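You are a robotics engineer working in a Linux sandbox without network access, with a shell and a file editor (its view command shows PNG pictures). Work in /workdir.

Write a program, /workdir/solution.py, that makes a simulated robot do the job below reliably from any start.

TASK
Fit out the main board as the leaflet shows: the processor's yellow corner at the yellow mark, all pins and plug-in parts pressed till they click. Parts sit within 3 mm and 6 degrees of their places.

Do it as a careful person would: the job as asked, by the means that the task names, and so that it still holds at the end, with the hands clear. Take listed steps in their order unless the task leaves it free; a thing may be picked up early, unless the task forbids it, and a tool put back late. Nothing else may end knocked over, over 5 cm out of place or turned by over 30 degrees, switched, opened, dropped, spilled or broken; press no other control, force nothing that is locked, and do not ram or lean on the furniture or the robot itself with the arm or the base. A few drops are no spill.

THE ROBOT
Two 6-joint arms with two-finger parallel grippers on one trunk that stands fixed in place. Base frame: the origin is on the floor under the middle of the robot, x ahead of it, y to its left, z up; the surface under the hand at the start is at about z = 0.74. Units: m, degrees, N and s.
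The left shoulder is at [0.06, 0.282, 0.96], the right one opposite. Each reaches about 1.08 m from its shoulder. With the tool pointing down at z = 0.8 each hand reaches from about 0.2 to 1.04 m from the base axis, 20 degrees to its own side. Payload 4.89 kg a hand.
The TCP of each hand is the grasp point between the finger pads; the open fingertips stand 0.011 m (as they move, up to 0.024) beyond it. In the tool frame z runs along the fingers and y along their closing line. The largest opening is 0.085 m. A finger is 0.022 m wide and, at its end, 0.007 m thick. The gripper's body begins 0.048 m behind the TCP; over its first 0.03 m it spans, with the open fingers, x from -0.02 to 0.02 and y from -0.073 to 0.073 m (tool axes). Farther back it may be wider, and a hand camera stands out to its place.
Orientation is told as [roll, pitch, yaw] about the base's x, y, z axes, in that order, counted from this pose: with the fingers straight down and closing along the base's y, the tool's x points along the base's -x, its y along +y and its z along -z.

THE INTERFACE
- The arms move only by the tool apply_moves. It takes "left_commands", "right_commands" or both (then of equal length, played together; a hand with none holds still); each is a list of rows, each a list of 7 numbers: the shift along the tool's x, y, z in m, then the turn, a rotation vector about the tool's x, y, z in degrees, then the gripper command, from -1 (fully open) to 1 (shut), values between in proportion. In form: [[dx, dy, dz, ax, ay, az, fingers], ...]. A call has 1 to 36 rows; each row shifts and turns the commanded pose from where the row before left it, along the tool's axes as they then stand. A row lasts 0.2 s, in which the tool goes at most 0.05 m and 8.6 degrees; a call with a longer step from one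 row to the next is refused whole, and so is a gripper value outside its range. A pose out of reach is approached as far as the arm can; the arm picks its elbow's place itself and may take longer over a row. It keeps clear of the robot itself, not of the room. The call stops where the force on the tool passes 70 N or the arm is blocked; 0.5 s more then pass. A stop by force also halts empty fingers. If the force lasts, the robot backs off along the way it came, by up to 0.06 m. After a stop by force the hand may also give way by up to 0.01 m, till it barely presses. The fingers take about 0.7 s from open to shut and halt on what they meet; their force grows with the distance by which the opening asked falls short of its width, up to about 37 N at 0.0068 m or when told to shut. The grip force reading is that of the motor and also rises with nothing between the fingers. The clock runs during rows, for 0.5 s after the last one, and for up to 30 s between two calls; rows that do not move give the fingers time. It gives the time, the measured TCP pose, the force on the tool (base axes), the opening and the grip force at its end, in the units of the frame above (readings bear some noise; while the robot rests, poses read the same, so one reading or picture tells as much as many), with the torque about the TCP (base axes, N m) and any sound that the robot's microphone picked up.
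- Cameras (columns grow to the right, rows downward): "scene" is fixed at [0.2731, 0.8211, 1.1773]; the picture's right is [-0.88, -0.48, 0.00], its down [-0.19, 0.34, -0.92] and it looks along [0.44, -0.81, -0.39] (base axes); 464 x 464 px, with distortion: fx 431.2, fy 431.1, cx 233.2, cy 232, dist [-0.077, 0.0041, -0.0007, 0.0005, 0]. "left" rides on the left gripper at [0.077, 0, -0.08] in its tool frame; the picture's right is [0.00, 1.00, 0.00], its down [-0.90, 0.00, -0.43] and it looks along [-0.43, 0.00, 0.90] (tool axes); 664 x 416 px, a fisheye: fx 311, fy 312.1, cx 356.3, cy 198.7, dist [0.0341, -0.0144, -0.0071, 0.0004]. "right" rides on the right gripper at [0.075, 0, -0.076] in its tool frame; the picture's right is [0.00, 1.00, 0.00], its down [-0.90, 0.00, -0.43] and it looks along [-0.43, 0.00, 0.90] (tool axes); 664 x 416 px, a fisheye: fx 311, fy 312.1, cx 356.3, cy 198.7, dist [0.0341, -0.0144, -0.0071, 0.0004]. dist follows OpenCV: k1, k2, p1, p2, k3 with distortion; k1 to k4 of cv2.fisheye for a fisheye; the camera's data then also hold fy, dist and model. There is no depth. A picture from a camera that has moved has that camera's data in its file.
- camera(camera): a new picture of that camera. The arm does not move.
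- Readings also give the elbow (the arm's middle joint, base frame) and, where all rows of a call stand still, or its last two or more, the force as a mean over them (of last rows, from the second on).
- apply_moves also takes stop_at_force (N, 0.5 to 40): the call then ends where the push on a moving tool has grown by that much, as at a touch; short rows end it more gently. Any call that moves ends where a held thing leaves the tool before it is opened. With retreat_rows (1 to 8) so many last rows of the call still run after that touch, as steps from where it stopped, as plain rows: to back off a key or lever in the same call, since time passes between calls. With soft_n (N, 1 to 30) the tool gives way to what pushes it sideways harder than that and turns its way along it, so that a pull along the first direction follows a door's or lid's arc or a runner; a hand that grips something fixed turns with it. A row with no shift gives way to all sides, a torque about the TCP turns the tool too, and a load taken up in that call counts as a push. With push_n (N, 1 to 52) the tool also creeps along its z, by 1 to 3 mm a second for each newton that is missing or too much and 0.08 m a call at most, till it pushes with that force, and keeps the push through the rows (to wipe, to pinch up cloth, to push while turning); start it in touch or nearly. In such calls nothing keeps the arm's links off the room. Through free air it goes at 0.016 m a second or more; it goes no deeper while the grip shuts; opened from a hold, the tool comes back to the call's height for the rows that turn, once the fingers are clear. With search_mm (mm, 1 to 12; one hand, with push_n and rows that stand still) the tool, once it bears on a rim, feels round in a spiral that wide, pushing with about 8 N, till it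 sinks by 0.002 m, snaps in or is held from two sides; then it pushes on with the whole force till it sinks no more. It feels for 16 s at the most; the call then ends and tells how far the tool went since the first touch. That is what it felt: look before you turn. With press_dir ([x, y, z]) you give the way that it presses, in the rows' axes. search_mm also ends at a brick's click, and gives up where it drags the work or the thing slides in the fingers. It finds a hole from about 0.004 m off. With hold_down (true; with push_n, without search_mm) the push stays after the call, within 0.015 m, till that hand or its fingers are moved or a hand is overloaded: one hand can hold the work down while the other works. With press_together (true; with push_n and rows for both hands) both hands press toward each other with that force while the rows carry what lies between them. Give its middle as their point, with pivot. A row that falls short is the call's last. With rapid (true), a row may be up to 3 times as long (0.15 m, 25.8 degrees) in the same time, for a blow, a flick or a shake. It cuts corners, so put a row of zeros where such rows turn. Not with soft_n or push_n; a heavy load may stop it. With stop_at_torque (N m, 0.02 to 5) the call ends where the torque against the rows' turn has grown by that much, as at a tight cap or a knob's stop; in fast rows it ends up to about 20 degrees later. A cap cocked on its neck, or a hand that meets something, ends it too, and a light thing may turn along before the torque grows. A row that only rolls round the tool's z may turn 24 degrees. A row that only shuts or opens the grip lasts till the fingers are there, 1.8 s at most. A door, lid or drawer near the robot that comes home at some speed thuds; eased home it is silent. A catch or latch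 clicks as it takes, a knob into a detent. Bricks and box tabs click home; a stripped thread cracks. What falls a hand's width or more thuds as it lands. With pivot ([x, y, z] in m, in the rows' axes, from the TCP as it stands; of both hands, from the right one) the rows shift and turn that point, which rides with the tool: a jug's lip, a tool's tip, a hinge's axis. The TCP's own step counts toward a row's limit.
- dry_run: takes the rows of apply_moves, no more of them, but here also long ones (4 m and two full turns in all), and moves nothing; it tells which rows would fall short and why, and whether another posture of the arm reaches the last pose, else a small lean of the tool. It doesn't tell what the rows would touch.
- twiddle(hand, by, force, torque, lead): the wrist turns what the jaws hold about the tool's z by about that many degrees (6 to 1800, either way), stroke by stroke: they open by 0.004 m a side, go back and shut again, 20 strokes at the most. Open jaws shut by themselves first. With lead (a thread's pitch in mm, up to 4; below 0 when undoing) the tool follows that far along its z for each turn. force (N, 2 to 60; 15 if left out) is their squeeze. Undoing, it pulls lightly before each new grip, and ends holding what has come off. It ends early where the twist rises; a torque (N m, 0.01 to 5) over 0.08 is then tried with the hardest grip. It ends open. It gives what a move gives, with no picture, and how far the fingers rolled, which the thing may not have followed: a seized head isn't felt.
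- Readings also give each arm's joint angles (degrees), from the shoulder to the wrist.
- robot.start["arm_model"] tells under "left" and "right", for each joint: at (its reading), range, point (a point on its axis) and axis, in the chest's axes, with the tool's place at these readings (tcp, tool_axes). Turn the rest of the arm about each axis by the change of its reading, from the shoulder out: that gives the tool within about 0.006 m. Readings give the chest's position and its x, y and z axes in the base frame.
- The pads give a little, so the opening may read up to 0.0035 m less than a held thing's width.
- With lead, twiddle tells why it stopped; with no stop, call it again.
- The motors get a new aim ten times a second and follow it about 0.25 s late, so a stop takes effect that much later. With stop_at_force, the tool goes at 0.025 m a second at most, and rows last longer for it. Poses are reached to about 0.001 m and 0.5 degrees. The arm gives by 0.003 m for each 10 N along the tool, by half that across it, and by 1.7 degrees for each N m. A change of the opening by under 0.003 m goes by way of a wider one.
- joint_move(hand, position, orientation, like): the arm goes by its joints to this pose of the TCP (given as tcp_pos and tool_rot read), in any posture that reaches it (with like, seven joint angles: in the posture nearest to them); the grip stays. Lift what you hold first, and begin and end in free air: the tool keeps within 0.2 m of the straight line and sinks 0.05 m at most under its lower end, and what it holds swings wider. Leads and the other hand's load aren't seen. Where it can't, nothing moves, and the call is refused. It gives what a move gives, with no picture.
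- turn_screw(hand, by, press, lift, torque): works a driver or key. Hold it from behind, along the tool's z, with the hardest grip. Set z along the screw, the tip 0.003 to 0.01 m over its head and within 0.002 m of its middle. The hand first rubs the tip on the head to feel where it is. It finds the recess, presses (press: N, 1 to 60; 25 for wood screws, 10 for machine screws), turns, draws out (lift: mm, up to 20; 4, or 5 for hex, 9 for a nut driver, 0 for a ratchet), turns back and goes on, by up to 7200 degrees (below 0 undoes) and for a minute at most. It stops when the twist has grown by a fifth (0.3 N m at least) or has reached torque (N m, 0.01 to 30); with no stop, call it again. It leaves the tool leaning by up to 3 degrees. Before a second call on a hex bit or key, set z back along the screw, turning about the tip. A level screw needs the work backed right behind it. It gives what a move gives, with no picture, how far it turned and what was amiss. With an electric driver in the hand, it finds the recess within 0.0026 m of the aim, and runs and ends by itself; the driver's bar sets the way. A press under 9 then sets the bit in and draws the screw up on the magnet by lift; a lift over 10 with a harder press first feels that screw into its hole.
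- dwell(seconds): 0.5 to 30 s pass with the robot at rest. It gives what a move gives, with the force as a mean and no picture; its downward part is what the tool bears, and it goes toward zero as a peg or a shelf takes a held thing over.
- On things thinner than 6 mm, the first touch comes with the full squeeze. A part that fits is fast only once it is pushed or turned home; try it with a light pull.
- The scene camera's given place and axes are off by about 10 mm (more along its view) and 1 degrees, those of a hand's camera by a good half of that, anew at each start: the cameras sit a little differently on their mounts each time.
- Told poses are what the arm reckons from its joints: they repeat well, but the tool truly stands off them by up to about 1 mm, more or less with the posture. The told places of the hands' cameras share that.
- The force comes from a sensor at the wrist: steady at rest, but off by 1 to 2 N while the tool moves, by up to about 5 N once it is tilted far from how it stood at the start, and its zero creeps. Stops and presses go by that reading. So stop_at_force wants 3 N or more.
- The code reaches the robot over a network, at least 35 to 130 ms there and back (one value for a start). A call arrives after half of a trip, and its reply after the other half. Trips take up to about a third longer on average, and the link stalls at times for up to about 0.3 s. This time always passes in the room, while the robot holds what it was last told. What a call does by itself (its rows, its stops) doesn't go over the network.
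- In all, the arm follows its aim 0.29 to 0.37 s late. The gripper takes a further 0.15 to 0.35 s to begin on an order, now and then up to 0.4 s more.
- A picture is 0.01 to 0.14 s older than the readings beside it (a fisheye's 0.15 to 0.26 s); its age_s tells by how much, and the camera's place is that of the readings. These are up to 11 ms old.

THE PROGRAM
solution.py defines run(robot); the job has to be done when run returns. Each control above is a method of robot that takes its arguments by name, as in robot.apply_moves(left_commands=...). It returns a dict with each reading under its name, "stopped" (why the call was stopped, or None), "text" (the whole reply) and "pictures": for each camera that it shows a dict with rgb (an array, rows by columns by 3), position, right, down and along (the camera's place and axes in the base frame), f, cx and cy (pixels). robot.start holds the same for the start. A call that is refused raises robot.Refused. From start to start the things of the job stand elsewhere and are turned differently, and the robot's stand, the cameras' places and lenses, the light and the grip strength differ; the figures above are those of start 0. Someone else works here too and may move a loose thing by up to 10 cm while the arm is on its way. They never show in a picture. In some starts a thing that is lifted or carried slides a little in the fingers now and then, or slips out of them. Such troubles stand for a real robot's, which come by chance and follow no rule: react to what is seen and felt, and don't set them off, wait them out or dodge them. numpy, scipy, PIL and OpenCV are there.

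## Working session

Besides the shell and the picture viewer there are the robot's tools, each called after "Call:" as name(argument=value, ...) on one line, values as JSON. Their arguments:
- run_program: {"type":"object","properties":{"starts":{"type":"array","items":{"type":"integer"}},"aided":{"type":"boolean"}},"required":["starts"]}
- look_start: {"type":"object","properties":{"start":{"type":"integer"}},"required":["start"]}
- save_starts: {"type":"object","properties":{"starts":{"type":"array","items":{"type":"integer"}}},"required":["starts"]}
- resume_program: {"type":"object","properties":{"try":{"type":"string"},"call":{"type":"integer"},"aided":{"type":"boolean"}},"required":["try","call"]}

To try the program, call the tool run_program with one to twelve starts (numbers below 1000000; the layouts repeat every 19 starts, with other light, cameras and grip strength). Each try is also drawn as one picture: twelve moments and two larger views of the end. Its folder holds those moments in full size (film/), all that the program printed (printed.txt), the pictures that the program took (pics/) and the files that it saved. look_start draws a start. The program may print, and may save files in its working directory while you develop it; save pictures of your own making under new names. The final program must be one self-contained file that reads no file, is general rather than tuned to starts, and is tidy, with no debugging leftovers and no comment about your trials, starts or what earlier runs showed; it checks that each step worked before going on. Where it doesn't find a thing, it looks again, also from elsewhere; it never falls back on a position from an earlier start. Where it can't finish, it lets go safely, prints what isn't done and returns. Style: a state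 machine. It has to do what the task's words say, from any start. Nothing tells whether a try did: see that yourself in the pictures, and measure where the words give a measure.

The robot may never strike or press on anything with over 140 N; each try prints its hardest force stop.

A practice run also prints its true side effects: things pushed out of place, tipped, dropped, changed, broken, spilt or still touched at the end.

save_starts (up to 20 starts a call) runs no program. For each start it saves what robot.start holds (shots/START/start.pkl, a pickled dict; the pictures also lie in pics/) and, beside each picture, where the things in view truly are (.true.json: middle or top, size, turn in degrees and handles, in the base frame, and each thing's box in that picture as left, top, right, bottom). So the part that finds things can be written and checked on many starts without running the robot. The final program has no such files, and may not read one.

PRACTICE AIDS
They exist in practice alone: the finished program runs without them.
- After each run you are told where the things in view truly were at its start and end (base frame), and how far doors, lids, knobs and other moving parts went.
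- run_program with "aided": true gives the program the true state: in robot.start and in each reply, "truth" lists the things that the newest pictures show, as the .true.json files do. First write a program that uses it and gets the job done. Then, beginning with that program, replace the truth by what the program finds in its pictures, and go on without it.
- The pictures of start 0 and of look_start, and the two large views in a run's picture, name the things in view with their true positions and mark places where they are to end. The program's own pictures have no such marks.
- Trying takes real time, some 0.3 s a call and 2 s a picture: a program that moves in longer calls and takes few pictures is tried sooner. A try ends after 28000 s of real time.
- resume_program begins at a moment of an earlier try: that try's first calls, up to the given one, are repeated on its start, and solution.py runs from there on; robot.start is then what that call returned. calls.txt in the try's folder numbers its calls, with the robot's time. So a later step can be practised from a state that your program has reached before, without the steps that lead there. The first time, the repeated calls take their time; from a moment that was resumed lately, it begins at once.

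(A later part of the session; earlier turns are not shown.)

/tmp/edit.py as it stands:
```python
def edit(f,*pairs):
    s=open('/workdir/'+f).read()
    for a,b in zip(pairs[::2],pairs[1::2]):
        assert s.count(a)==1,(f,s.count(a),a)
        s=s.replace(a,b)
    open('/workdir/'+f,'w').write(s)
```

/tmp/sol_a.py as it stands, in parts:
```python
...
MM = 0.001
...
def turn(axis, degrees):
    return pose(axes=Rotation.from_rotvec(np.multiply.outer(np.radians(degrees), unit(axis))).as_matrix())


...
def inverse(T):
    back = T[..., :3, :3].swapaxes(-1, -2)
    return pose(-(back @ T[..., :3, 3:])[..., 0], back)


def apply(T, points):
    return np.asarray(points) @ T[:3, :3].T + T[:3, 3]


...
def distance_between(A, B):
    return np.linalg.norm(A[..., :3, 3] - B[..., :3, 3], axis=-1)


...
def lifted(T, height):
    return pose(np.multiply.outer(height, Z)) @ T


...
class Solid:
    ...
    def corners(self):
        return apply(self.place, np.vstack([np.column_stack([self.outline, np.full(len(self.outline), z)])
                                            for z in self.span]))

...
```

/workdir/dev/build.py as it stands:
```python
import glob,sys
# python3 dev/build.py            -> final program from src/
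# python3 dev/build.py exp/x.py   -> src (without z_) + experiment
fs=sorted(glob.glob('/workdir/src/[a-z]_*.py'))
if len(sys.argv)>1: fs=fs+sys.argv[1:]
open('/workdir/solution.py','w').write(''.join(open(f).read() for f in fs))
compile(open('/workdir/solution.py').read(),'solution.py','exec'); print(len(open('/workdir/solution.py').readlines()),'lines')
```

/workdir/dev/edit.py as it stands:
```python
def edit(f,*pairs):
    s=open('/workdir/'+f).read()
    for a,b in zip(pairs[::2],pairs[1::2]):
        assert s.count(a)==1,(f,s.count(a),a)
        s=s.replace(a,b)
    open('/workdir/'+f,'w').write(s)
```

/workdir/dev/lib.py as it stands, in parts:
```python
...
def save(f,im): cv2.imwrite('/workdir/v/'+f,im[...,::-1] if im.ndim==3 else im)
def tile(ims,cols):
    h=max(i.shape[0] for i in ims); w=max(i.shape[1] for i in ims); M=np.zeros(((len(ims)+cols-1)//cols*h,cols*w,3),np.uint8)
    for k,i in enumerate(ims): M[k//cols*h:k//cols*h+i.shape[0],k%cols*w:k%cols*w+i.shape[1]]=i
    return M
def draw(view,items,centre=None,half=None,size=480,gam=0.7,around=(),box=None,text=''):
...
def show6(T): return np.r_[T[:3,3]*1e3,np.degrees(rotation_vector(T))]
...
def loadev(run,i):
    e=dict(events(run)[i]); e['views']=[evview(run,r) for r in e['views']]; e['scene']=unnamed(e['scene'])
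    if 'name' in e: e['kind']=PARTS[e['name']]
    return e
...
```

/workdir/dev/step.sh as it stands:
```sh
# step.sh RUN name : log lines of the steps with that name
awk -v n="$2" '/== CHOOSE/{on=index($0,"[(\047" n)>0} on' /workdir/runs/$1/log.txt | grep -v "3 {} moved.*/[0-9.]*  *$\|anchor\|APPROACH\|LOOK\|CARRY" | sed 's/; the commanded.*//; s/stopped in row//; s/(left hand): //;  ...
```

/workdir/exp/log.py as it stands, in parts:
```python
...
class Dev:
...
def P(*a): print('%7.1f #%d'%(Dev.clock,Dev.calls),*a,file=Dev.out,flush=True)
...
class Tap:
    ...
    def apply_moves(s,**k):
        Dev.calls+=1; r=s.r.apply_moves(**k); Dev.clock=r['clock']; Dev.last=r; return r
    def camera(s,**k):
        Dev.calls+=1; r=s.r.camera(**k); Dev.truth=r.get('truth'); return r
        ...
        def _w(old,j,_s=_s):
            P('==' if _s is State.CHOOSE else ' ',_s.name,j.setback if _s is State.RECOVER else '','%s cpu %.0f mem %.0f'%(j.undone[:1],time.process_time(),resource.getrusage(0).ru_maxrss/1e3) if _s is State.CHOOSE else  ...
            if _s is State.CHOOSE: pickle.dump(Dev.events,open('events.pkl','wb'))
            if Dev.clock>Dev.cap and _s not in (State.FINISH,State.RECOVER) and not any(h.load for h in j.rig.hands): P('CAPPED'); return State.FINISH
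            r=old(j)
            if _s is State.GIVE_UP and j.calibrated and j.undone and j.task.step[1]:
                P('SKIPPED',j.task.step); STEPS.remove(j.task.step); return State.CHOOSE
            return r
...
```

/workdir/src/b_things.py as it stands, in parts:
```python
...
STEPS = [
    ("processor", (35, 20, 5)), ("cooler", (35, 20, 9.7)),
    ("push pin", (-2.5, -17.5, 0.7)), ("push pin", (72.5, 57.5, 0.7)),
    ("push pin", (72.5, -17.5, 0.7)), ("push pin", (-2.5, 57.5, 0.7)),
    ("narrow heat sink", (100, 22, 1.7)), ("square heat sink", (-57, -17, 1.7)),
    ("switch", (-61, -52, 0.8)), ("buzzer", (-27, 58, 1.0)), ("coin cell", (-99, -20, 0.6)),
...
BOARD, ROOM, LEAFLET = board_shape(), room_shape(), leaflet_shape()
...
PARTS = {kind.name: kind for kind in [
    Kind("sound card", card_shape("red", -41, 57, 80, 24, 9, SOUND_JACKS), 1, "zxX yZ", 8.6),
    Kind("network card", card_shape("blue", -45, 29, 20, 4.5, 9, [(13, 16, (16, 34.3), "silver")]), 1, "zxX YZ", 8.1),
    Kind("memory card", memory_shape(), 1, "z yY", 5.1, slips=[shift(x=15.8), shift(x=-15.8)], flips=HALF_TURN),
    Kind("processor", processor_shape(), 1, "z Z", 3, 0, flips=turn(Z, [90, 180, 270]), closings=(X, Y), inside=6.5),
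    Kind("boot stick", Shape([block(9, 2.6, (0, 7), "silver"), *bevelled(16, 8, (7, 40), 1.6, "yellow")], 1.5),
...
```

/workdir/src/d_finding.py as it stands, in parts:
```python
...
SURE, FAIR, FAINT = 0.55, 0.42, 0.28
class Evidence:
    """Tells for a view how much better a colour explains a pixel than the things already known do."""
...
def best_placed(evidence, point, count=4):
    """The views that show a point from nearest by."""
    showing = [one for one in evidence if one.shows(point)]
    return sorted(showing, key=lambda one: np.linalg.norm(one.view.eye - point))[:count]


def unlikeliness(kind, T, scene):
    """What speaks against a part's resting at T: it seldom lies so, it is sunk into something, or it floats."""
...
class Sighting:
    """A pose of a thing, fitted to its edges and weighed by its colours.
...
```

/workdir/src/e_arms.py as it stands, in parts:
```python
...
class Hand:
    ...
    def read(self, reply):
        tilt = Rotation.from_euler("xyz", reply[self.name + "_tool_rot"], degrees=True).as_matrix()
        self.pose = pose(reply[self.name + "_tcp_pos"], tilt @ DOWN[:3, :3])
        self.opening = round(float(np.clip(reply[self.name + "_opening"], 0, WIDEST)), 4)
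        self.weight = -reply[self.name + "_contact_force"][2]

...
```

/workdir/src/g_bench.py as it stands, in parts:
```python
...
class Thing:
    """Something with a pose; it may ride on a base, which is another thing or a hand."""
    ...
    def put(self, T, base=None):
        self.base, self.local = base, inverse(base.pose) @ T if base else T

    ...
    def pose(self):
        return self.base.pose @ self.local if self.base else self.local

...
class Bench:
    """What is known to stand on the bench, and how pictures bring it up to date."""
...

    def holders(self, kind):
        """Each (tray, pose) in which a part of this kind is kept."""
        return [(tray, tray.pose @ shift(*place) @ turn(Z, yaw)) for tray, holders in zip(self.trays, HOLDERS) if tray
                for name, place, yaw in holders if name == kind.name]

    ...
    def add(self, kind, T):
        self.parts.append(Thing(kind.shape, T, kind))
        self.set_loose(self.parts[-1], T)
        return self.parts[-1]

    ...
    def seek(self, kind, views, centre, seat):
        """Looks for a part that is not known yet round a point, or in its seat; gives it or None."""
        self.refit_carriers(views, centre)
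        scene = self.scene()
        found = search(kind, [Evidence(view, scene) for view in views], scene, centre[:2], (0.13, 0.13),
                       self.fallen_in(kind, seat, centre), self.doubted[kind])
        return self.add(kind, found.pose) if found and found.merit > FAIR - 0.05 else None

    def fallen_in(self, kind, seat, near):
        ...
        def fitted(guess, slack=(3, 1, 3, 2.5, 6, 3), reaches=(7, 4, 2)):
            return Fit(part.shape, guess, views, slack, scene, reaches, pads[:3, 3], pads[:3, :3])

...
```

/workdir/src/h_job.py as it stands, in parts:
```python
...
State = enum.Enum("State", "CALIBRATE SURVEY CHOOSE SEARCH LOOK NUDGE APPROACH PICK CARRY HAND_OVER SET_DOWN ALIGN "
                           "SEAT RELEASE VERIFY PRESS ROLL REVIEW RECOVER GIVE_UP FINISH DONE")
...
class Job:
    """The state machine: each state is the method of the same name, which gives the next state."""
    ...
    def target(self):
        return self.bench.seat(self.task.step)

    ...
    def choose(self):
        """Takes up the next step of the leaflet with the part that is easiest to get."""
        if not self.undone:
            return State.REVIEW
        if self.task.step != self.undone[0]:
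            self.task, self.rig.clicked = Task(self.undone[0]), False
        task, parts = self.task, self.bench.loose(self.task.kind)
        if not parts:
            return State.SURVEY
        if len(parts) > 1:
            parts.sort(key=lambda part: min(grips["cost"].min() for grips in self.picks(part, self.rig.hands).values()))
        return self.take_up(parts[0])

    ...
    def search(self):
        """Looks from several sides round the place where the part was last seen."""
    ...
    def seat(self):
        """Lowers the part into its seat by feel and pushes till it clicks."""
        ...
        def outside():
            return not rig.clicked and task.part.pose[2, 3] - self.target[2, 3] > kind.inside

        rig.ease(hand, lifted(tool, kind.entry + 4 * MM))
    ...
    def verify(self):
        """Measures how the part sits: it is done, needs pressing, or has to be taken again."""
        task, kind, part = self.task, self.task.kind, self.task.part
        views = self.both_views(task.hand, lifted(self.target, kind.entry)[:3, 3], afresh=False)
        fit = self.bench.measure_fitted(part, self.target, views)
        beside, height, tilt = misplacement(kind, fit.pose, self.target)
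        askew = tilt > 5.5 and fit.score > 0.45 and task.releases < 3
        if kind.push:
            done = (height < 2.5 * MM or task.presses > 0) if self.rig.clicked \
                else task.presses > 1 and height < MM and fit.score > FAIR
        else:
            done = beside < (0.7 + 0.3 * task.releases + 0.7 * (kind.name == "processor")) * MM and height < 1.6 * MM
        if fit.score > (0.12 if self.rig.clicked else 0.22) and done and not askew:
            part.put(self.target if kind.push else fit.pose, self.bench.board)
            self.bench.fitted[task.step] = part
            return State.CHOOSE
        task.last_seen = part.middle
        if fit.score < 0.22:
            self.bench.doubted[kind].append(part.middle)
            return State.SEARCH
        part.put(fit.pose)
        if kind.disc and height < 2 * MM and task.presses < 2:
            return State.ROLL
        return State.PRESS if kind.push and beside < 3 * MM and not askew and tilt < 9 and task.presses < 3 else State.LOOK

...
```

View /workdir/v/ev.png

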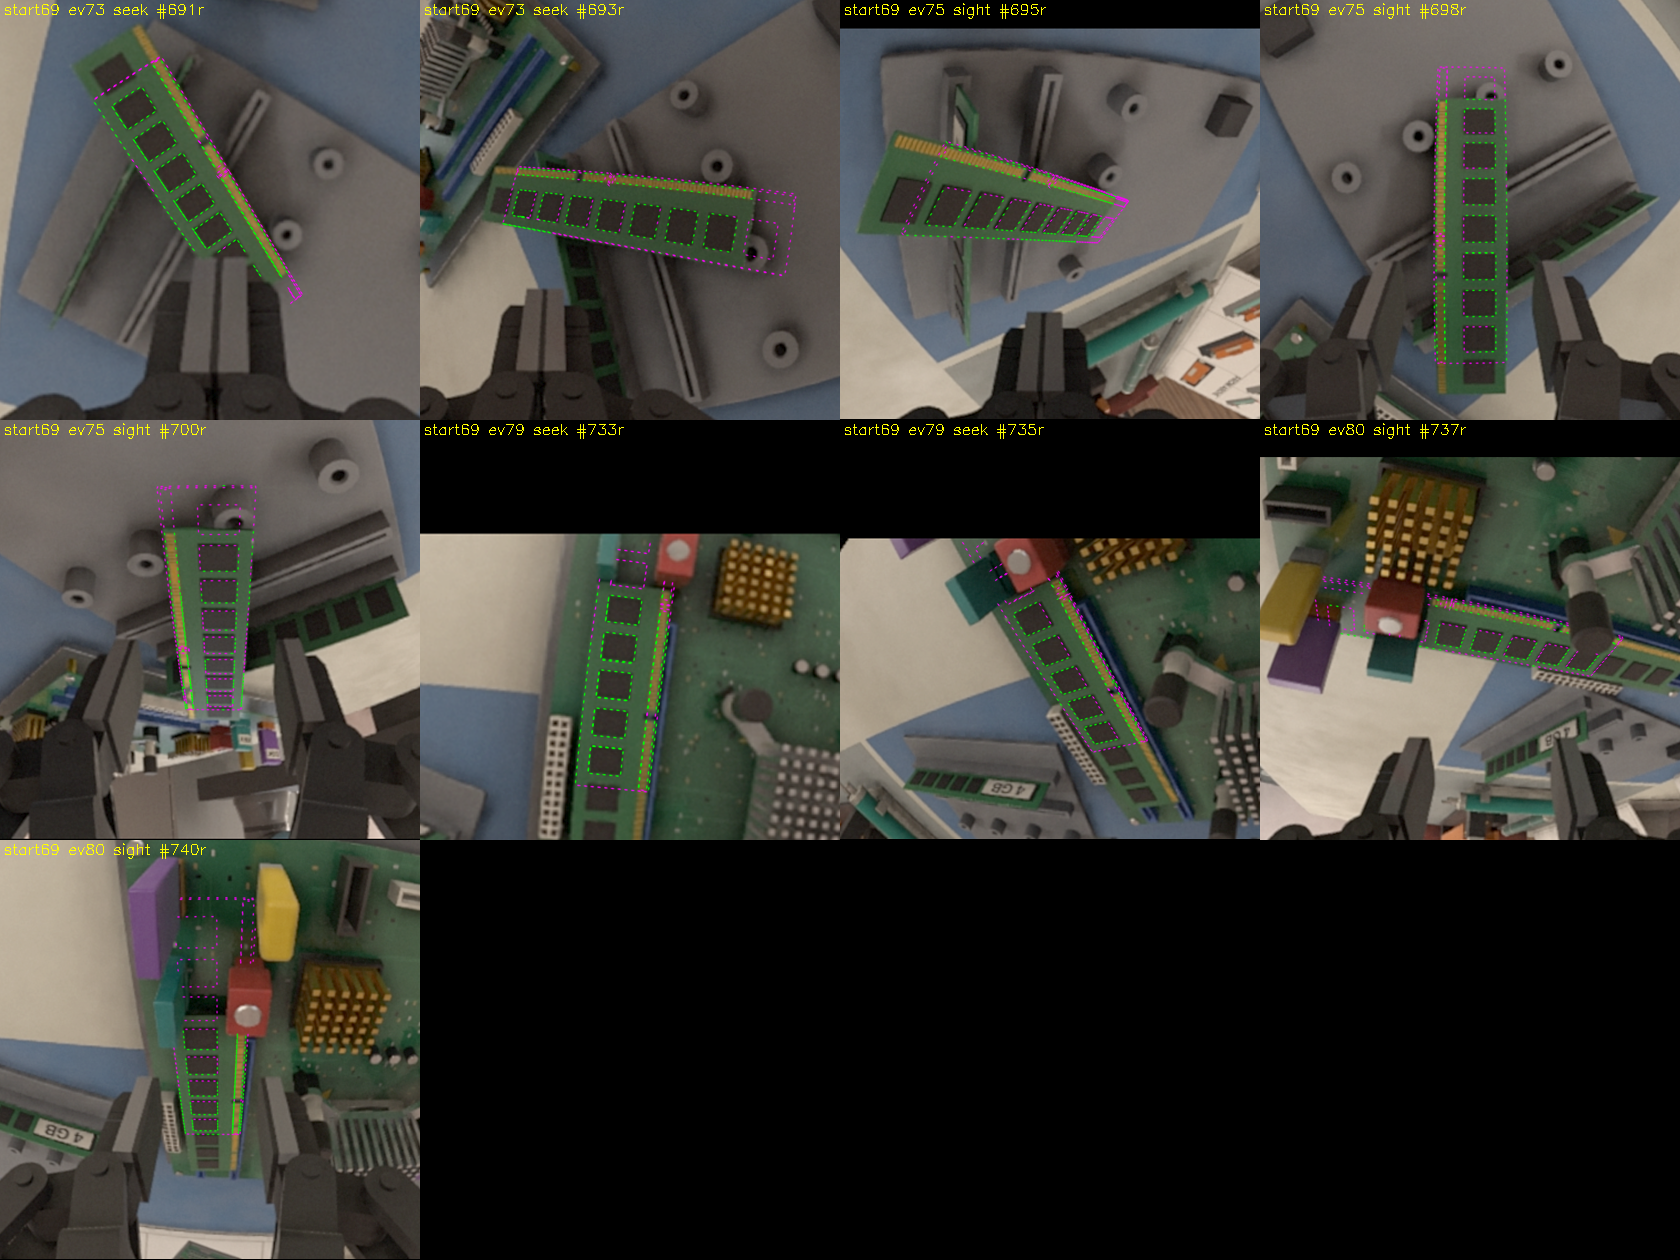

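```bash
cd /workdir; sh dev/step.sh 025_start68 memory 2>&1 | grep -v "sight\|lift\|PICK" | cut -c1-170 | sed -n 1,75p
```

```text
 1027.2 #464 == CHOOSE  [('memory card', (35, -50, 0.9))] cpu 179 mem 473
 1027.2 #464    plan right 2.7 [w3 tip(0,-0,12) v8.6 t1 g6.5 s0.0 c1.8]
 1040.7 #469    plan right 2.7 [w3 tip(0,-0,12) v8.6 t0 g6.5 s0.0 c1.7]
 1046.3 #471      r 9 {'sf': 5} moved (0.2 0.0 -40.0)  F (0.3 0.3 0.2) op 16.8/16.5  
 1050.3 #473   ALIGN  w3 tip(0,-0,11) v8.6 t0 g6.5 s0.0 c0.9
 1053.3 #474 DROP memory card at (585.7 8.2 817.5)
 1059.4 #478   RECOVER the memory card slipped out of the fingers 
 1059.4 #478   SEARCH  
 1064.5 #482    seek (585.7 8.1 755.0) None ev55 score 0.07/272 truth(0.3 -1.1 7.5) tilt 0/0
 1079.6 #487    seek (585.7 8.1 755.0) None ev56 score 0.07/444 truth(0.3 -1.1 7.5) tilt 0/0
 1079.6 #487   SURVEY  
 1130.3 #522    stock 16 views; missing [] mounts ['(-3.5 -0.2 -2.9)(0.6 0.1 -0.1)', '(-0.3 1.8 5.4)(0.2 -0.1 -0.3)']
 1130.3 #522 == CHOOSE  [('memory card', (35, -50, 0.9))] cpu 212 mem 473
 1130.3 #522    plan right 16.2 [w4 tip(-6,-0,18) v4.6 t1 g6.5 s0.0 c4.5]
 1158.6 #527    plan right 15.5 [w4 tip(-6,-0,18) v4.6 t0 g6.5 s0.0 c3.7]
 1163.7 #529      r 8 {'sf': 5} moved (-0.2 -0.1 -31.9)  F (0.0 0.4 -0.1) op 17.2/16.5  
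 1168.0 #531   ALIGN  w4 tip(-6,-0,19) v4.6 t0 g1.6 s0.0 c11.6
 1171.2 #532      r 11 {} moved (12.1 231.2 29.9)  F (-0.4 -3.0 15.8) op 3.6/0.0  ['heard: snap']
 1171.2 #532      off by (0.4 -0.1 7.8)(-0.1 -0.4 0.1)
 1173.1 #533      off by (-0.0 1.7 5.6)(0.4 -0.0 0.1)
 1179.2 #536    load True (-0.3 -1.2 8.2)(-0.8 -0.4 -0.1) ev59 score 0.47/407 truth(0.3 -0.3 0.1) tilt 1/0
 1179.2 #536   SET_DOWN  
 1185.6 #537      off by (-2.6 -1.7 -10.2)(-0.1 0.7 -0.1)
 1187.8 #538      r 8 {'sf': 3.5} moved (2.9 1.6 -15.5) at (-165.3 -208.0 -21.2)(-0.1 0.3 3.6) F (0.4 0.3 0.4) op 3.6/0.0  8 TOUCH
 1191.6 #540    plan right 15.5 [w4 tip(-6,-0,18) v4.6 t0 g6.5 s0.0 c3.7]
 1198.5 #544    plan right 49.9 [w31 tip(71,-0,16) v1.8 t17 g6.5 s0.6 c32.4] HO [w4 tip(-6,-0,21) v3.9 t0 g1.6 s0.0 c11.5]
 1198.5 #544   NUDGE  
 1205.8 #547      r 8 {'sf': 3} moved (0.0 -0.1 -15.4)  F (1.0 0.7 1.0) op 0.0/0.0  8 TOUCH
 1208.7 #548      r 11 {'push_n': 4, 'soft_n': 6} moved (28.5 -27.5 0.0)  F (-0.8 1.6 3.9) op 0.0/0.0  
 1210.4 #549    plan right 49.9 [w31 tip(71,-0,16) v1.8 t17 g6.5 s0.6 c32.4] HO [w4 tip(-6,-0,21) v3.9 t0 g1.6 s0.0 c11.5]
 1220.5 #554    plan right 35.2 [w31 tip(25,-1,16) v1.2 t0 g6.5 s0.0 c17.7] HO [w4 tip(-6,-0,21) v3.9 t0 g1.6 s0.0 c11.5]
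 1225.6 #556    plan right 34.3 [w31 tip(25,1,16) v1.3 t0 g6.5 s0.0 c16.8] HO [w4 tip(-6,-0,21) v3.9 t0 g1.6 s0.0 c11.5]
 1232.2 #558    plan right 34.3 [w31 tip(25,1,16) v1.3 t0 g6.5 s0.0 c16.8] HO [w4 tip(-6,-0,21) v3.9 t0 g1.6 s0.0 c11.5]
 1237.6 #560      r 6 {'sf': 5} moved (-0.2 0.8 -23.8)  F (-0.1 0.6 0.8) op 43.7/44.0  
 1239.0 #561      r 3 {'sf': 4} moved (0.2 -0.5 -1.7)  F (0.2 0.8 0.7) op 43.7/44.0  3 TOUCH
 1244.2 #564   HAND_OVER  w4 tip(-6,-0,21) v3.9 t0 g1.6 s0.0 c11.5
 1267.1 #572    load True (-0.1 0.4 -0.6)(1.3 0.4 0.1) ev64 score 0.60/395 truth(0.1 0.5 0.5) tilt 28/30
 1270.9 #574      l 6 {'sf': 4} moved (3.6 -9.9 -19.5)  F (1.3 -0.3 -1.1) op 13.2/13.5  
 1277.9 #577   ALIGN  w4 tip(-6,-0,21) v3.9 t0 g1.6 s0.4 c13.7
 1291.7 #579      off by (0.7 -0.7 7.0)(-0.0 -0.4 0.0)
 1293.7 #580      off by (0.1 -0.7 6.2)(0.1 -0.2 0.0)
 1299.6 #583    load True (-0.2 0.1 8.5)(-0.2 -0.2 -0.1) ev65 score 0.54/360 truth(0.2 -0.2 0.0) tilt 1/0
 1299.6 #583   SET_DOWN  
 1308.2 #584      off by (-1.1 1.4 -10.0)(0.2 0.4 -0.3)
 1310.4 #585      l 8 {'sf': 3.5} moved (1.1 -0.6 -15.0) at (-205.7 132.9 -20.4)(-0.3 0.3 -6.5) F (-0.5 -0.5 0.5) op 3.6/0.0  8 TOUCH
 1314.1 #587    plan left 15.3 [w4 tip(-6,-0,18) v4.6 t0 g6.5 s0.0 c3.7]
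 1322.4 #591    plan left 32.1 [w31 tip(25,3,16) v2.8 t1 g6.5 s1.2 c14.5] HO [w4 tip(-6,-0,21) v3.9 t0 g1.6 s0.0 c11.6]
 1328.0 #594    plan left 34.0 [w31 tip(25,3,16) v2.8 t1 g6.5 s1.3 c16.4] HO [w4 tip(-6,-0,21) v3.9 t0 g1.6 s0.0 c11.6]
 1333.2 #596      l 6 {'sf': 5} moved (0.0 0.0 -23.3)  F (-0.7 -0.7 0.5) op 44.1/44.0  
 1334.6 #597      l 4 {'sf': 4} moved (0.6 -0.1 -1.6)  F (0.1 0.1 0.8) op 44.1/44.0  4 TOUCH
 1339.8 #600   HAND_OVER  w4 tip(-6,-0,21) v3.9 t0 g1.6 s0.0 c11.6
 1356.2 #607    load True (0.1 -1.0 -1.2)(-2.7 0.5 -0.4) ev68 score 0.56/435 truth(-0.4 -0.0 0.5) tilt 42/46
 1360.0 #609      r 6 {'sf': 4} moved (0.8 15.6 -16.7)  F (0.7 0.8 0.0) op 13.2/13.5  
 1366.9 #612   SET_DOWN  
 1372.8 #614      r 11 {'sf': 3.5} moved (0.1 1.5 -25.5) at (-165.9 -207.5 -20.4)(-0.1 -0.1 -86.2) F (0.3 1.3 0.7) op 3.6/0.0  11 TOUCH
 1376.7 #616    plan right 15.5 [w4 tip(-6,-0,18) v4.6 t0 g6.5 s0.0 c3.7]
 1383.9 #620    plan right 45.5 [w31 tip(48,4,16) v2.8 t45 g6.5 s1.1 c28.0] HO [w4 tip(-6,-0,21) v3.9 t0 g1.6 s0.0 c11.5]
 1390.7 #623    plan right 42.1 [w31 tip(25,-1,16) v1.2 t0 g6.5 s0.3 c24.6] HO [w4 tip(-6,-0,21) v3.9 t0 g1.6 s0.0 c11.5]
 1395.8 #625    plan right 44.3 [w31 tip(25,1,16) v1.3 t1 g6.5 s0.4 c26.8] HO [w4 tip(-6,-0,21) v3.9 t0 g1.6 s0.0 c11.5]
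 1404.0 #628      r 6 {'sf': 5} moved (-0.1 0.3 -22.8)  F (0.0 0.2 0.2) op 44.1/44.0  
 1405.5 #629      r 4 {'sf': 4} moved (-0.6 -0.5 -1.5)  F (0.6 0.2 -0.1) op 44.1/44.0  4 TOUCH
 1410.7 #632   HAND_OVER  w4 tip(-6,-0,21) v3.9 t0 g1.6 s0.0 c11.5
 1418.5 #634      r 25 {} moved (166.2 98.3 72.4)  F (0.5 1.4 0.4) op 30.9/0.0  
 1425.8 #638    load True (0.0 0.2 -0.3)(0.7 0.2 -0.1) ev72 score 0.65/483 truth(0.2 0.1 0.7) tilt 30/31
 1429.5 #640      l 6 {'sf': 4} moved (3.5 -9.7 -20.1)  F (1.3 -0.6 -1.8) op 13.2/13.5  
 1436.4 #643   SET_DOWN  
 1442.3 #645      l 11 {'sf': 3.5} moved (0.3 -0.7 -24.8) at (-205.6 131.5 -21.1)(0.3 -0.2 113.6) F (-0.3 -0.4 0.2) op 3.6/0.0  11 TOUCH
 1446.2 #647    plan left 15.3 [w4 tip(-6,-0,18) v4.6 t0 g6.5 s0.0 c3.7]
 1453.7 #651    plan left 34.2 [w31 tip(25,3,16) v2.8 t1 g6.5 s1.3 c16.6] HO [w4 tip(-6,-0,21) v3.9 t0 g1.6 s0.0 c11.6]
 1459.3 #654    plan left 34.2 [w31 tip(25,3,16) v2.8 t1 g6.5 s1.3 c16.5] HO [w4 tip(-6,-0,21) v3.9 t0 g1.6 s0.0 c11.6]
 1464.3 #656      l 6 {'sf': 5} moved (1.0 -1.1 -22.9)  F (-0.3 -0.4 -0.2) op 44.1/44.0  
 1465.8 #657      l 4 {'sf': 4} moved (0.0 0.2 -2.3)  F (-0.4 -0.4 2.8) op 44.1/44.0  
 1470.9 #660   HAND_OVER  w4 tip(-6,-0,21) v3.9 t0 g1.6 s0.0 c11.6
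 1486.4 #666    load True (0.1 -0.8 -1.1)(-2.7 0.1 0.0) ev75 score 0.58/433 truth(-0.4 -0.2 0.1) tilt 42/45
 1490.2 #668      r 6 {'sf': 4} moved (1.9 15.1 -16.6)  F (0.8 0.4 -0.6) op 13.2/13.5  
```

```bash
cd /workdir; python3 - <<'EOF'
import glob,re,collections
D=collections.defaultdict(list)
for f in glob.glob('runs/01[458]_*/log.txt')+glob.glob('runs/02[35]_*/log.txt'):
    name=None; last=None; inseat=False; snap=False
    for l in open(f):
        m=re.search(r"== CHOOSE +\[\('([a-z ]+)'",l)
        if m: name=m.group(1)
        if ' SEAT ' in l: inseat=True; last=None; snap=False
        if inseat:
            m=re.search(r' at \((\S+) (\S+) (\S+)\)',l)
            if m: last=[float(x) for x in m.groups()]
            if 'snap' in l: snap=True
            if 'RECOVER' in l: inseat=False
            if 'RELEASE' in l and last:
                inseat=False; D[name].append(((last[0]**2+last[1]**2)**.5,snap,f.split('/')[1]))
for n,v in D.items():
    v.sort(reverse=True); print(n,len(v),[(round(a,1),s,r[:3]+'/'+r[9:]) for a,s,r in v[:4]])
EOF
```

```text
processor 51 [(0.9, False, '018/56'), (0.7, False, '014/26'), (0.7, False, '023/65'), (0.7, False, '015/32')]
cooler 50 [(0.9, False, '015/31'), (0.8, False, '014/20'), (0.7, False, '023/60'), (0.7, False, '023/66')]
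push pin 200 [(5.3, False, '023/67'), (3.4, True, '023/60'), (2.4, True, '015/47'), (2.2, True, '015/47')]
narrow heat sink 49 [(0.9, True, '025/70'), (0.8, True, '018/54'), (0.6, True, '018/51'), (0.6, True, '015/47')]
square heat sink 49 [(0.9, True, '018/51'), (0.8, True, '014/27'), (0.8, True, '018/53'), (0.7, True, '023/59')]
switch 50 [(1.1, True, '015/34'), (0.9, True, '025/74'), (0.9, True, '014/27'), (0.8, True, '023/61')]
buzzer 49 [(4.9, False, '014/22'), (1.1, True, '018/50'), (0.8, True, '025/76'), (0.7, True, '023/58')]
coin cell 43 [(1.6, True, '018/57'), (0.8, True, '018/56'), (0.7, True, '015/47'), (0.7, False, '025/72')]
disk module 49 [(0.8, True, '023/62'), (0.8, True, '014/23'), (0.7, True, '018/57'), (0.7, True, '025/76')]
boot stick 48 [(0.9, True, '018/57'), (0.8, False, '014/28'), (0.7, True, '014/22'), (0.7, True, '018/51')]
security module 45 [(0.6, True, '014/28'), (0.5, True, '023/65'), (0.5, True, '018/54'), (0.5, True, '015/34')]
memory card 92 [(9.6, False, '025/69'), (2.4, False, '025/68'), (1.9, False, '025/69'), (0.7, True, '014/24')]
sound card 48 [(1.4, True, '015/47'), (1.4, True, '025/74'), (1.3, True, '025/68'), (1.3, True, '023/61')]
network card 49 [(1.5, True, '014/20'), (1.2, True, '025/71'), (1.2, True, '015/35'), (1.2, True, '025/75')]
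```

```bash
cd /workdir; sed -n 219,234p src/d_finding.py; cat > /tmp/d1.py <<'EOF'
exec(open('/workdir/dev/lib.py').read())
e=loadev('025_start68',55); k=e['kind']; sc=e['scene']; ev=[Evidence(v,sc) for v in e['views']]
print(e['centre'],e['seat'][:3,3],len(ev))
for h in (0,0.003):
    g=lifted(e['seat'],h); near=best_placed(ev,g[:3,3]); print(len(near))
    s=Sighting(k,g,near,sc); print('score %.2f colours %.2f merit %.2f unlik %.2f'%(s.score,s.colours,s.merit,unlikeliness(k,s.pose,sc)),show6(inverse(e['seat'])@s.pose),s.plausible)
EOF
python3 /tmp/d1.py; python3 dev/coin.py 025_start68:55 | tail -2; cat dev/coin.py
```

```text
def best_placed(evidence, point, count=4):
    """The views that show a point from nearest by."""
    showing = [one for one in evidence if one.shows(point)]
    return sorted(showing, key=lambda one: np.linalg.norm(one.view.eye - point))[:count]


def unlikeliness(kind, T, scene):
    """What speaks against a part's resting at T: it seldom lies so, it is sunk into something, or it floats."""
    feet = [apply(place, np.multiply(foot, MM)) for shape, place in scene for name, foot, *_ in PLACES.get(shape, ())
            if name == kind.name]
    if T[2, 2] > 0.95 and any(np.linalg.norm((T[:3, 3] - foot) * (1, 1, 0.4)) < 4 * MM for foot in feet):
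        return 0.0
    points = apply(T, kind.shape.cloud[::len(kind.shape.cloud) // 250 + 1])
    gaps = np.min([shape.clearance(apply(inverse(place), points), 0.008) for shape, place in scene], 0)
    return 0.12 * kind.odd(T) + 1.2 * max(np.mean(gaps < -MM) - 0.08, 0) + 0.1 * (gaps.min() > 5 * MM)

[0.59 0.01 0.76] [0.59 0.01 0.76] 2
2
score 0.40 colours -0.64 merit 0.33 unlik 0.00 [ 0.09  0.85  0.36  1.74  0.23 -0.01] True
2
score 0.38 colours -0.64 merit 0.32 unlik 0.00 [0.42 1.71 0.41 3.38 0.15 0.08] True
exec(open('/workdir/dev/lib.py').read())
ims=[]
for a in sys.argv[1:]:
    run,l=a.split(':')
    for i in l.split(','):
        e=loadev(run,int(i)); c=apply(e['pose'],e['kind'].shape.middle)
        for v in e['views'][-2:]:
            ims.append(draw(v,[],c,0.016,220,text=f'{run[9:]} ev{i} #{v.call} d{np.linalg.norm(v.eye-c)*1e3:.0f}'))
save('t.png',tile(ims,6))
```

```bash
cd /workdir; cat > /tmp/d2.py <<'EOF'
exec(open('/workdir/dev/lib.py').read())
ims=[]
for i in (55,56):
    e=loadev('025_start68',i); k=e['kind']
    for v in e['views'][-2:]: ims.append(draw(v,[(k.shape,e['seat'])],e['seat'][:3,3]+(0,0,0.015),0.085,420,around=e['scene']))
    sc=e['scene']; ev=[Evidence(v,sc) for v in e['views']]
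    for T in (e['seat'],e['seat']@turn(Z,180)):
      for h in (0,0.003,0.005):
        s=Sighting(k,lifted(T,h),best_placed(ev,T[:3,3]),sc); print(i,'score %.2f colours %.2f merit %.2f'%(s.score,s.colours,s.merit),show6(inverse(T)@s.pose))
save('t.png',tile(ims,4))
EOF
python3 /tmp/d2.py; grep -n "FAINT, \|FAIR, \|SURE =" src/*.py | head -3
```

```text
55 score 0.40 colours -0.64 merit 0.33 [ 0.09  0.85  0.36  1.74  0.23 -0.01]
55 score 0.38 colours -0.64 merit 0.32 [0.42 1.71 0.41 3.38 0.15 0.08]
55 score 0.44 colours -0.61 merit 0.38 [0.09 0.52 0.6  0.93 0.24 0.01]
55 score 0.32 colours -0.69 merit 0.25 [-0.07 -1.22  0.61 -2.27 -0.18  0.03]
55 score 0.34 colours -0.68 merit 0.27 [-0.4  -1.9   0.71 -3.53 -0.24  0.01]
55 score 0.35 colours -0.67 merit 0.28 [-0.13 -0.92  0.69 -1.61 -0.18 -0.03]
56 score 0.38 colours -0.59 merit 0.32 [-0.07  0.82  1.09  1.5   1.02 -0.06]
56 score 0.41 colours -0.58 merit 0.35 [0.16 0.51 1.45 0.58 0.44 0.08]
56 score 0.41 colours -0.57 merit 0.36 [0.18 0.58 1.47 0.65 0.4  0.08]
56 score 0.28 colours -0.75 merit 0.21 [-0.17 -1.31  0.27 -2.78 -0.46  0.07]
56 score 0.33 colours -0.76 merit 0.25 [-0.2  -0.47  1.44 -0.51 -0.4   0.05]
56 score 0.33 colours -0.75 merit 0.26 [-0.22 -0.55  1.47 -0.6  -0.36  0.06]
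src/d_finding.py:88:SURE, FAIR, FAINT = 0.55, 0.42, 0.28
```

View /workdir/v/t.png

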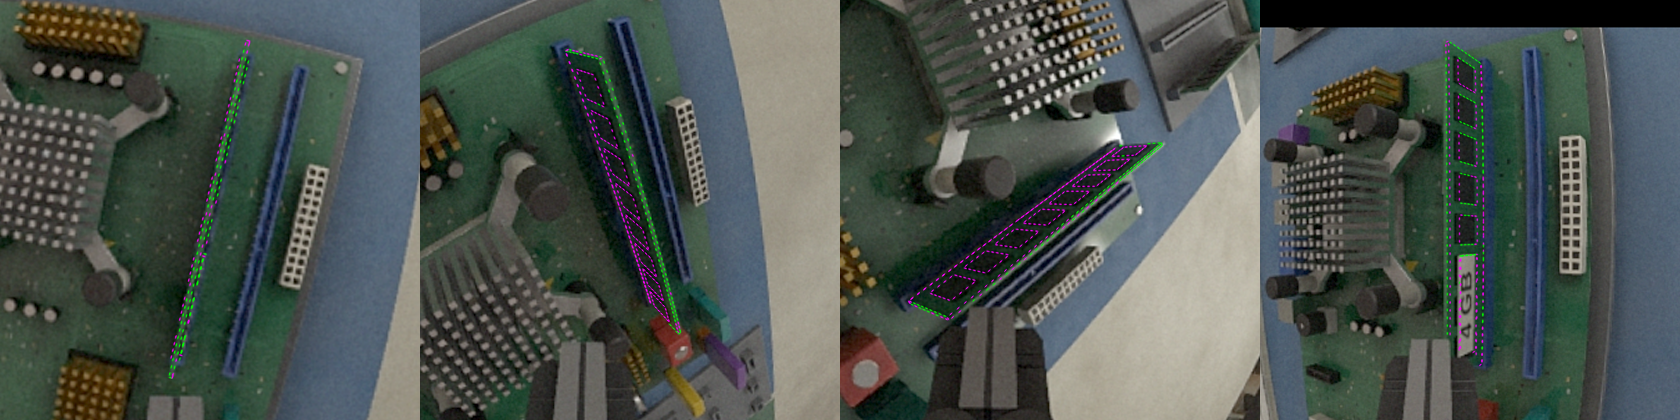

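```bash
cd /workdir; sh dev/step.sh 014_start22 buzzer | grep -A14 "SEAT" | cut -c1-175 | head -24; echo; sh dev/step.sh 023_start67 push | grep -B2 -A12 "search_mm" | cut -c1-175 | head -24
```

```text
  842.5 #404   SEAT  
  847.3 #406      l 10 {'sf': 4} moved (0.5 0.4 -4.0) at (0.5 -0.4 7.5)(-0.2 0.0 -0.0) F (0.5 -0.6 0.5) op 13.7/0.0  6 TOUCH
  849.3 #407      l 7 {'push_n': 13, 'soft_n': 2} moved (0.4 0.9 -1.7) at (0.9 0.7 5.8)(0.2 0.0 -0.0) F (-1.4 2.3 11.9) op 13.7/0.0  
  858.7 #408      l 3 {'push_n': 13, 'search_mm': 3} moved (-1.1 4.8 -4.3) at (0.0 5.7 1.5)(0.5 -0.4 -0.7) F (1.4 -0.4 -0.8) op 13.7/0.0  3 it sank and bears again, or is held
  860.5 #409      l 6 {'push_n': 22, 'soft_n': 4} moved (0.2 -0.8 -3.2) at (0.4 4.9 -1.7)(0.5 -0.6 -0.6) F (-2.9 1.0 19.3) op 13.7/0.0  
  860.5 #409   RELEASE  
  864.8 #411   VERIFY  
  864.8 #413    fitted buzzer beside 0.4 height 1.9 tilt 1.0 (-0.3 0.3 1.9)(0.6 0.8 0.0) ev52 score 0.41/73
  864.8 #413   PRESS  
  873.5 #416      l 8 {'sf': 4} moved (-0.5 -0.8 -13.3)  F (-0.1 -1.0 0.7) op 0.0/0.0  7 TOUCH
  875.7 #417      l 8 {'push_n': 27.0} moved (0.4 -0.3 -0.4)  F (-5.7 -1.1 27.7) op 0.0/0.0  
  877.5 #418   VERIFY  
  877.5 #420    fitted buzzer beside 0.2 height 0.7 tilt 0.5 (-0.2 -0.1 0.7)(0.1 0.5 -0.0) ev53 score 0.53/57

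  365.6 #171      r 14 {'sf': 4} moved (0.5 -0.3 -3.9) at (0.0 0.3 13.1)(0.1 0.2 -0.1) F (-1.2 3.0 -1.1) op 13.0/0.0  7 TOUCH
  367.8 #172      r 7 {'push_n': 13, 'soft_n': 2} moved (-0.4 2.6 -3.7) at (-0.2 3.7 9.9)(1.4 -0.4 0.4) F (-1.2 3.7 11.0) op 13.0/0.0  
  371.2 #173      r 3 {'push_n': 13, 'search_mm': 3} moved (-0.1 1.2 -7.6) at (-0.7 4.4 2.0)(0.6 0.1 0.4) F (-1.0 3.4 -0.3) op 13.0/0.0  3 it sank and bears again, or is held 
  373.1 #174      r 6 {'push_n': 22, 'soft_n': 4} moved (0.4 0.1 -0.9) at (-0.2 5.3 1.5)(1.8 0.0 0.5) F (-3.2 1.4 22.0) op 13.0/0.0  
  373.1 #174   RELEASE  
  377.6 #176   VERIFY  
  377.6 #178    fitted push pin beside 0.9 height 3.7 tilt 6.2 (-0.2 0.9 3.5)(-6.2 0.1 0.0) ev16 score 0.44/87 truth(0.0 -0.3 1.3) tilt 6/8
  377.6 #178   PRESS  
  390.1 #182      r 8 {'sf': 4} moved (0.1 0.2 -11.5)  F (0.4 0.7 1.2) op 0.0/0.0  6 TOUCH
  392.4 #183      r 8 {'push_n': 37} moved (1.3 0.0 -3.4)  F (-3.3 -2.1 36.9) op 0.0/0.0  ['heard: snap']
  394.6 #184   VERIFY  
  394.6 #186    fitted push pin beside 0.4 height -0.0 tilt 5.3 (0.3 0.2 -0.2)(-5.3 -0.0 -0.0) ev17 score 0.43/36 truth(0.3 1.5 2.0) tilt 5/8
  394.6 #186 == CHOOSE  [('push pin', (-2.5, 57.5, 0.7))] cpu 92 mem 380
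  394.6 #186    plan right 24.6 [w4 tip(-1,0,0) v1.8 t15 g6.5 s0.0 c17.0] HO [w13 tip(0,-0,26) v8.8 t0 g6.5 s0.0 c1.6]
  406.4 #191    sight True  (-0.2 0.2 1.1)(-0.5 5.6 -1.1) ev18 score 0.46/137 truth(0.8 -0.2 -0.3) tilt 90/90
```

```bash
cd /workdir; cat > /tmp/e2.py <<'EOF'
import sys; sys.path.insert(0,'/workdir/dev')
from edit import edit
edit('src/h_job.py','''            return not rig.clicked and task.part.pose[2, 3] - self.target[2, 3] > kind.inside
''','''            off = (task.part.pose - self.target)[:3, 3]
            return not rig.clicked and (off[2] > kind.inside or np.hypot(*off[:2]) > 7 * MM)
''',
'''        """Takes up the next step of the leaflet with the part that is easiest to get."""''',
'''        """Takes up the next step of the leaflet with a part that has fallen on the board, or else the easiest to get."""''',
'''        if len(parts) > 1:
            parts.sort(''','''        parts = [part for part in parts if self.bench.on_board(part)] or parts
        if len(parts) > 1:
            parts.sort(''',
'''            self.bench.fitted[task.step] = part
            return State.CHOOSE''','''            self.bench.fitted[task.step] = part
            if kind.push and not self.rig.clicked and task.step not in self.heard:
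                self.silent.append(kind.name)
            return State.CHOOSE''')
edit('src/h_job.py','''            if kind.push and not self.rig.clicked and task.step not in self.heard:
                self.silent.append(kind.name)
''','''            if kind.push and not self.rig.clicked:
                print(f"{kind.name}: it sits home, but no click was heard")
''')
edit('src/g_bench.py','''    def holders(self, kind):''','''    def on_board(self, part):
        return (np.abs(apply(inverse(self.board.pose), part.middle)[:2]) < BOARD.corners[:, :2].max(0)).all()

    def holders(self, kind):''',
'''        return self.add(kind, found.pose) if found and found.merit > FAIR - 0.05 else None
''','''        if found and (found.merit > FAIR - 0.05 or kind.card and distance_between(found.pose, seat) < kind.entry):
            return self.add(kind, found.pose)
        return None
''')
EOF
python3 /tmp/e2.py; cat > exp/rolltest.py <<'EOF'
def run(robot):
    Dev.out=open('log.txt','w')
    robot.apply_moves(left_commands=[[0,0,0,0,0,0,0.7]]*3)
    r=dict(robot.apply_moves(left_commands=[[0,0,-0.03,0,0,0,0.7]]*4))
    r['pictures']={h:robot.camera(camera=h)['pictures'][h] for h in('left','right')}
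    t=Tap(robot); t.start=r; j=Dev.job=Job(t)
    for h in j.rig.hands: h.asked=h.opening
    del STEPS[11:]
    done=STEPS[:10]
    orig=Bench.find_board
    def fb(b,views):
        ev=orig(b,views)
        if not b.fitted:
            for s in done:
                p=Thing(PARTS[s[0]].shape,b.seat(s),PARTS[s[0]]); p.put(b.seat(s),b.board); b.parts.append(p); b.fitted[s]=p
        return ev
    Bench.find_board=fb
    oc=Job.choose
    def ch(j):
        if j.undone and not hasattr(j,'once'):
            j.once=1; k=PARTS['coin cell']; j.bench.parts=[p for p in j.bench.parts if p.kind is not k]; j.bench.add(k,j.bench.seat(STEPS[10]))
        if not j.undone: return State.FINISH
        return oc(j)
    Job.choose=ch
    try: j.run()
    except Exception: P(traceback.format_exc()); print(traceback.format_exc()[-600:])
    pickle.dump(Dev.events,open('events.pkl','wb'))
EOF
python3 dev/build.py exp/log.py exp/rolltest.py; sed -i 's/^    for h in j.rig.hands: h.asked=h.opening/    for h in j.rig.hands: h.asked=max(h.opening,0.002)/' exp/rolltest.py; python3 dev/build.py exp/log.py exp/rolltest.py
```

```text
2890 lines
2890 lines
```

Call:
resume_program(try="025_start70", call=527)

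```text
start 70: the program ran to its end; ended at 1401 s after 113 calls; force stops 0; side effects: none; picture: runs/028_start70/film.png
truly, at the start (base frame, m): main board middle [0.535, 0.026, 0.759], turned -90.0 degrees; processor middle [0.647, -0.136, 0.759], turned 0.0 degrees; finned cooler middle [0.376, -0.197, 0.757], turned -30.0 degrees; push pin middle [0.629, -0.193, 0.751], turned 122.0 degrees; push pin middle [0.593, -0.223, 0.751], turned 82.0 degrees; push pin middle [0.621, -0.254, 0.751], turned -73.0 degrees; push pin middle [0.725, -0.297, 0.746], turned 112.0 degrees; memory card middle [0.485, -0.188, 0.761], turned -90.0 degrees; memory card middle [0.52, -0.188, 0.761], turned -90.0 degrees; sound card middle [0.711, 0.069, 0.741], turned -80.0 degrees; network card middle [0.675, 0.253, 0.746], turned 179.0 degrees; square heat sink middle [0.723, 0.394, 0.75], turned 17.0 degrees; narrow heat sink middle [0.43, 0.293, 0.754], turned 111.0 degrees; disk module middle [0.51, 0.303, 0.766], turned -91.0 degrees; security module middle [0.509, 0.253, 0.76], turned -91.0 degrees; boot stick middle [0.508, 0.203, 0.766], turned -91.0 degrees
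truly, at the end (base frame, m): main board middle [0.535, 0.026, 0.759], turned -90.0 degrees; finned cooler middle [0.555, -0.01, 0.786], turned -1.0 degrees; push pin middle [0.518, 0.027, 0.783], turned 105.0 degrees; push pin middle [0.593, 0.027, 0.783], turned 8.0 degrees; push pin middle [0.592, -0.048, 0.783], turned -38.0 degrees; push pin middle [0.517, -0.047, 0.783], turned -83.0 degrees; memory card middle [0.485, -0.188, 0.761], turned -90.0 degrees; memory card middle [0.52, -0.188, 0.761], turned -90.0 degrees; sound card middle [0.711, 0.069, 0.741], turned -80.0 degrees; network card middle [0.675, 0.253, 0.746], turned 179.0 degrees; square heat sink middle [0.518, 0.082, 0.771], turned -1.0 degrees; narrow heat sink middle [0.556, -0.075, 0.772], turned -90.0 degrees; disk module middle [0.51, 0.303, 0.766], turned -91.0 degrees; security module middle [0.509, 0.253, 0.76], turned -91.0 degrees; boot stick middle [0.508, 0.203, 0.766], turned -91.0 degrees; start button block middle [0.483, 0.086, 0.773], turned -91.0 degrees
The board is fitted out.
```

```bash
cd /workdir; cut -c1-170 runs/028_start70/log.txt | grep -v "3 {} moved" | head -70
```

```text
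    0.0 #0   CALIBRATE  
 1152.4 #3      r 16 {} moved (-91.0 -391.1 261.6)  F (0.6 0.1 0.5) op 2.1/2.0  
 1237.9 #55    stock 16 views; missing [] mounts ['(1.1 -4.6 3.6)(0.1 0.4 -0.2)', '(-3.0 0.6 -1.7)(0.2 0.2 0.4)']
 1237.9 #55 == CHOOSE  [('coin cell', (-99, -20, 0.6))] cpu 47 mem 407
 1275.8 #58   VERIFY  
 1281.4 #61    anchor (0.1 -0.3 0.0)(0.0 0.0 -0.0) ['(0.0 0.0 0.2)(-0.1 -0.2 -0.0)', '(-0.3 -1.0 -0.5)(0.1 -0.1 0.1)'] elev [68, 28] dist [144, 162]
 1281.4 #61    fitted coin cell beside 0.3 height 0.3 tilt 0.5 (-0.1 0.2 0.2)(-0.5 0.2 -0.5) ev1 score 0.62/36
 1281.4 #61   ROLL  
 1294.1 #65      l 4 {'stop_at_force': 4} moved (0.3 -0.1 -12.6)  F (1.3 1.0 0.6) op 12.3/12.2  
 1298.8 #67      l 12 {'push_n': 15} moved (0.7 -11.0 0.6)  F (-1.6 2.2 18.0) op 3.2/0.0  
 1301.9 #68      l 12 {'push_n': 15} moved (-0.7 -11.8 -2.1)  F (-1.5 3.1 17.4) op 3.2/0.0  
 1310.4 #72      l 4 {'stop_at_force': 4} moved (0.8 0.5 -14.0)  F (1.6 0.6 0.1) op 12.0/12.2  
 1315.2 #74      l 12 {'push_n': 15} moved (0.2 -10.9 1.3)  F (-1.5 4.3 19.0) op 3.2/0.0  
 1318.2 #75      l 12 {'push_n': 15} moved (-0.7 -11.9 -2.2)  F (-0.4 5.8 17.7) op 3.2/0.0  
 1327.0 #79      l 4 {'stop_at_force': 4} moved (0.0 0.6 -12.7)  F (1.5 1.3 0.0) op 12.0/12.2  
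 1332.0 #81      l 12 {'push_n': 15} moved (0.3 -11.8 0.8)  F (-1.4 2.0 19.0) op 3.2/0.0  
 1335.1 #82      l 12 {'push_n': 15} moved (-0.8 -11.6 -2.1)  F (-0.4 1.7 15.9) op 3.2/0.0  
 1344.3 #86      l 4 {'stop_at_force': 4} moved (-0.1 0.7 -14.2)  F (0.9 0.3 0.0) op 12.0/12.2  
 1349.3 #88      l 12 {'push_n': 15} moved (0.2 -11.1 1.3)  F (-3.5 4.8 18.3) op 3.2/0.0  
 1352.3 #89      l 12 {'push_n': 15} moved (0.2 -12.0 -2.2)  F (-1.9 4.2 19.1) op 3.2/0.0  
 1360.8 #93      l 4 {'stop_at_force': 4} moved (-1.4 0.4 -13.6)  F (1.2 0.3 0.1) op 12.0/12.2  
 1365.7 #95      l 12 {'push_n': 15} moved (1.8 -10.7 1.1)  F (-1.5 3.9 19.0) op 3.2/0.0  
 1368.8 #96      l 12 {'push_n': 15} moved (-0.3 -12.0 -2.3)  F (-1.7 5.6 18.2) op 3.2/0.0  
 1377.4 #100      l 4 {'stop_at_force': 4} moved (0.2 0.0 -14.4)  F (0.6 0.9 0.7) op 12.0/12.2  
 1382.3 #102      l 12 {'push_n': 15} moved (0.1 -11.3 0.8)  F (-2.7 4.7 18.9) op 3.2/0.0  ['heard: snap']
 1386.1 #104   VERIFY  
 1391.4 #107    anchor (-0.3 -0.3 0.0)(0.0 0.0 0.1) ['(0.0 -0.0 0.2)(-0.1 -0.1 -0.0)', '(0.3 -1.6 0.0)(0.3 0.1 0.0)'] elev [56, 33] dist [142, 183]
 1391.4 #107    fitted coin cell beside 0.4 height 0.1 tilt 1.4 (-0.2 0.3 0.1)(-0.7 1.3 0.4) ev2 score 0.50/34
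 1391.4 #107   FINISH  
```

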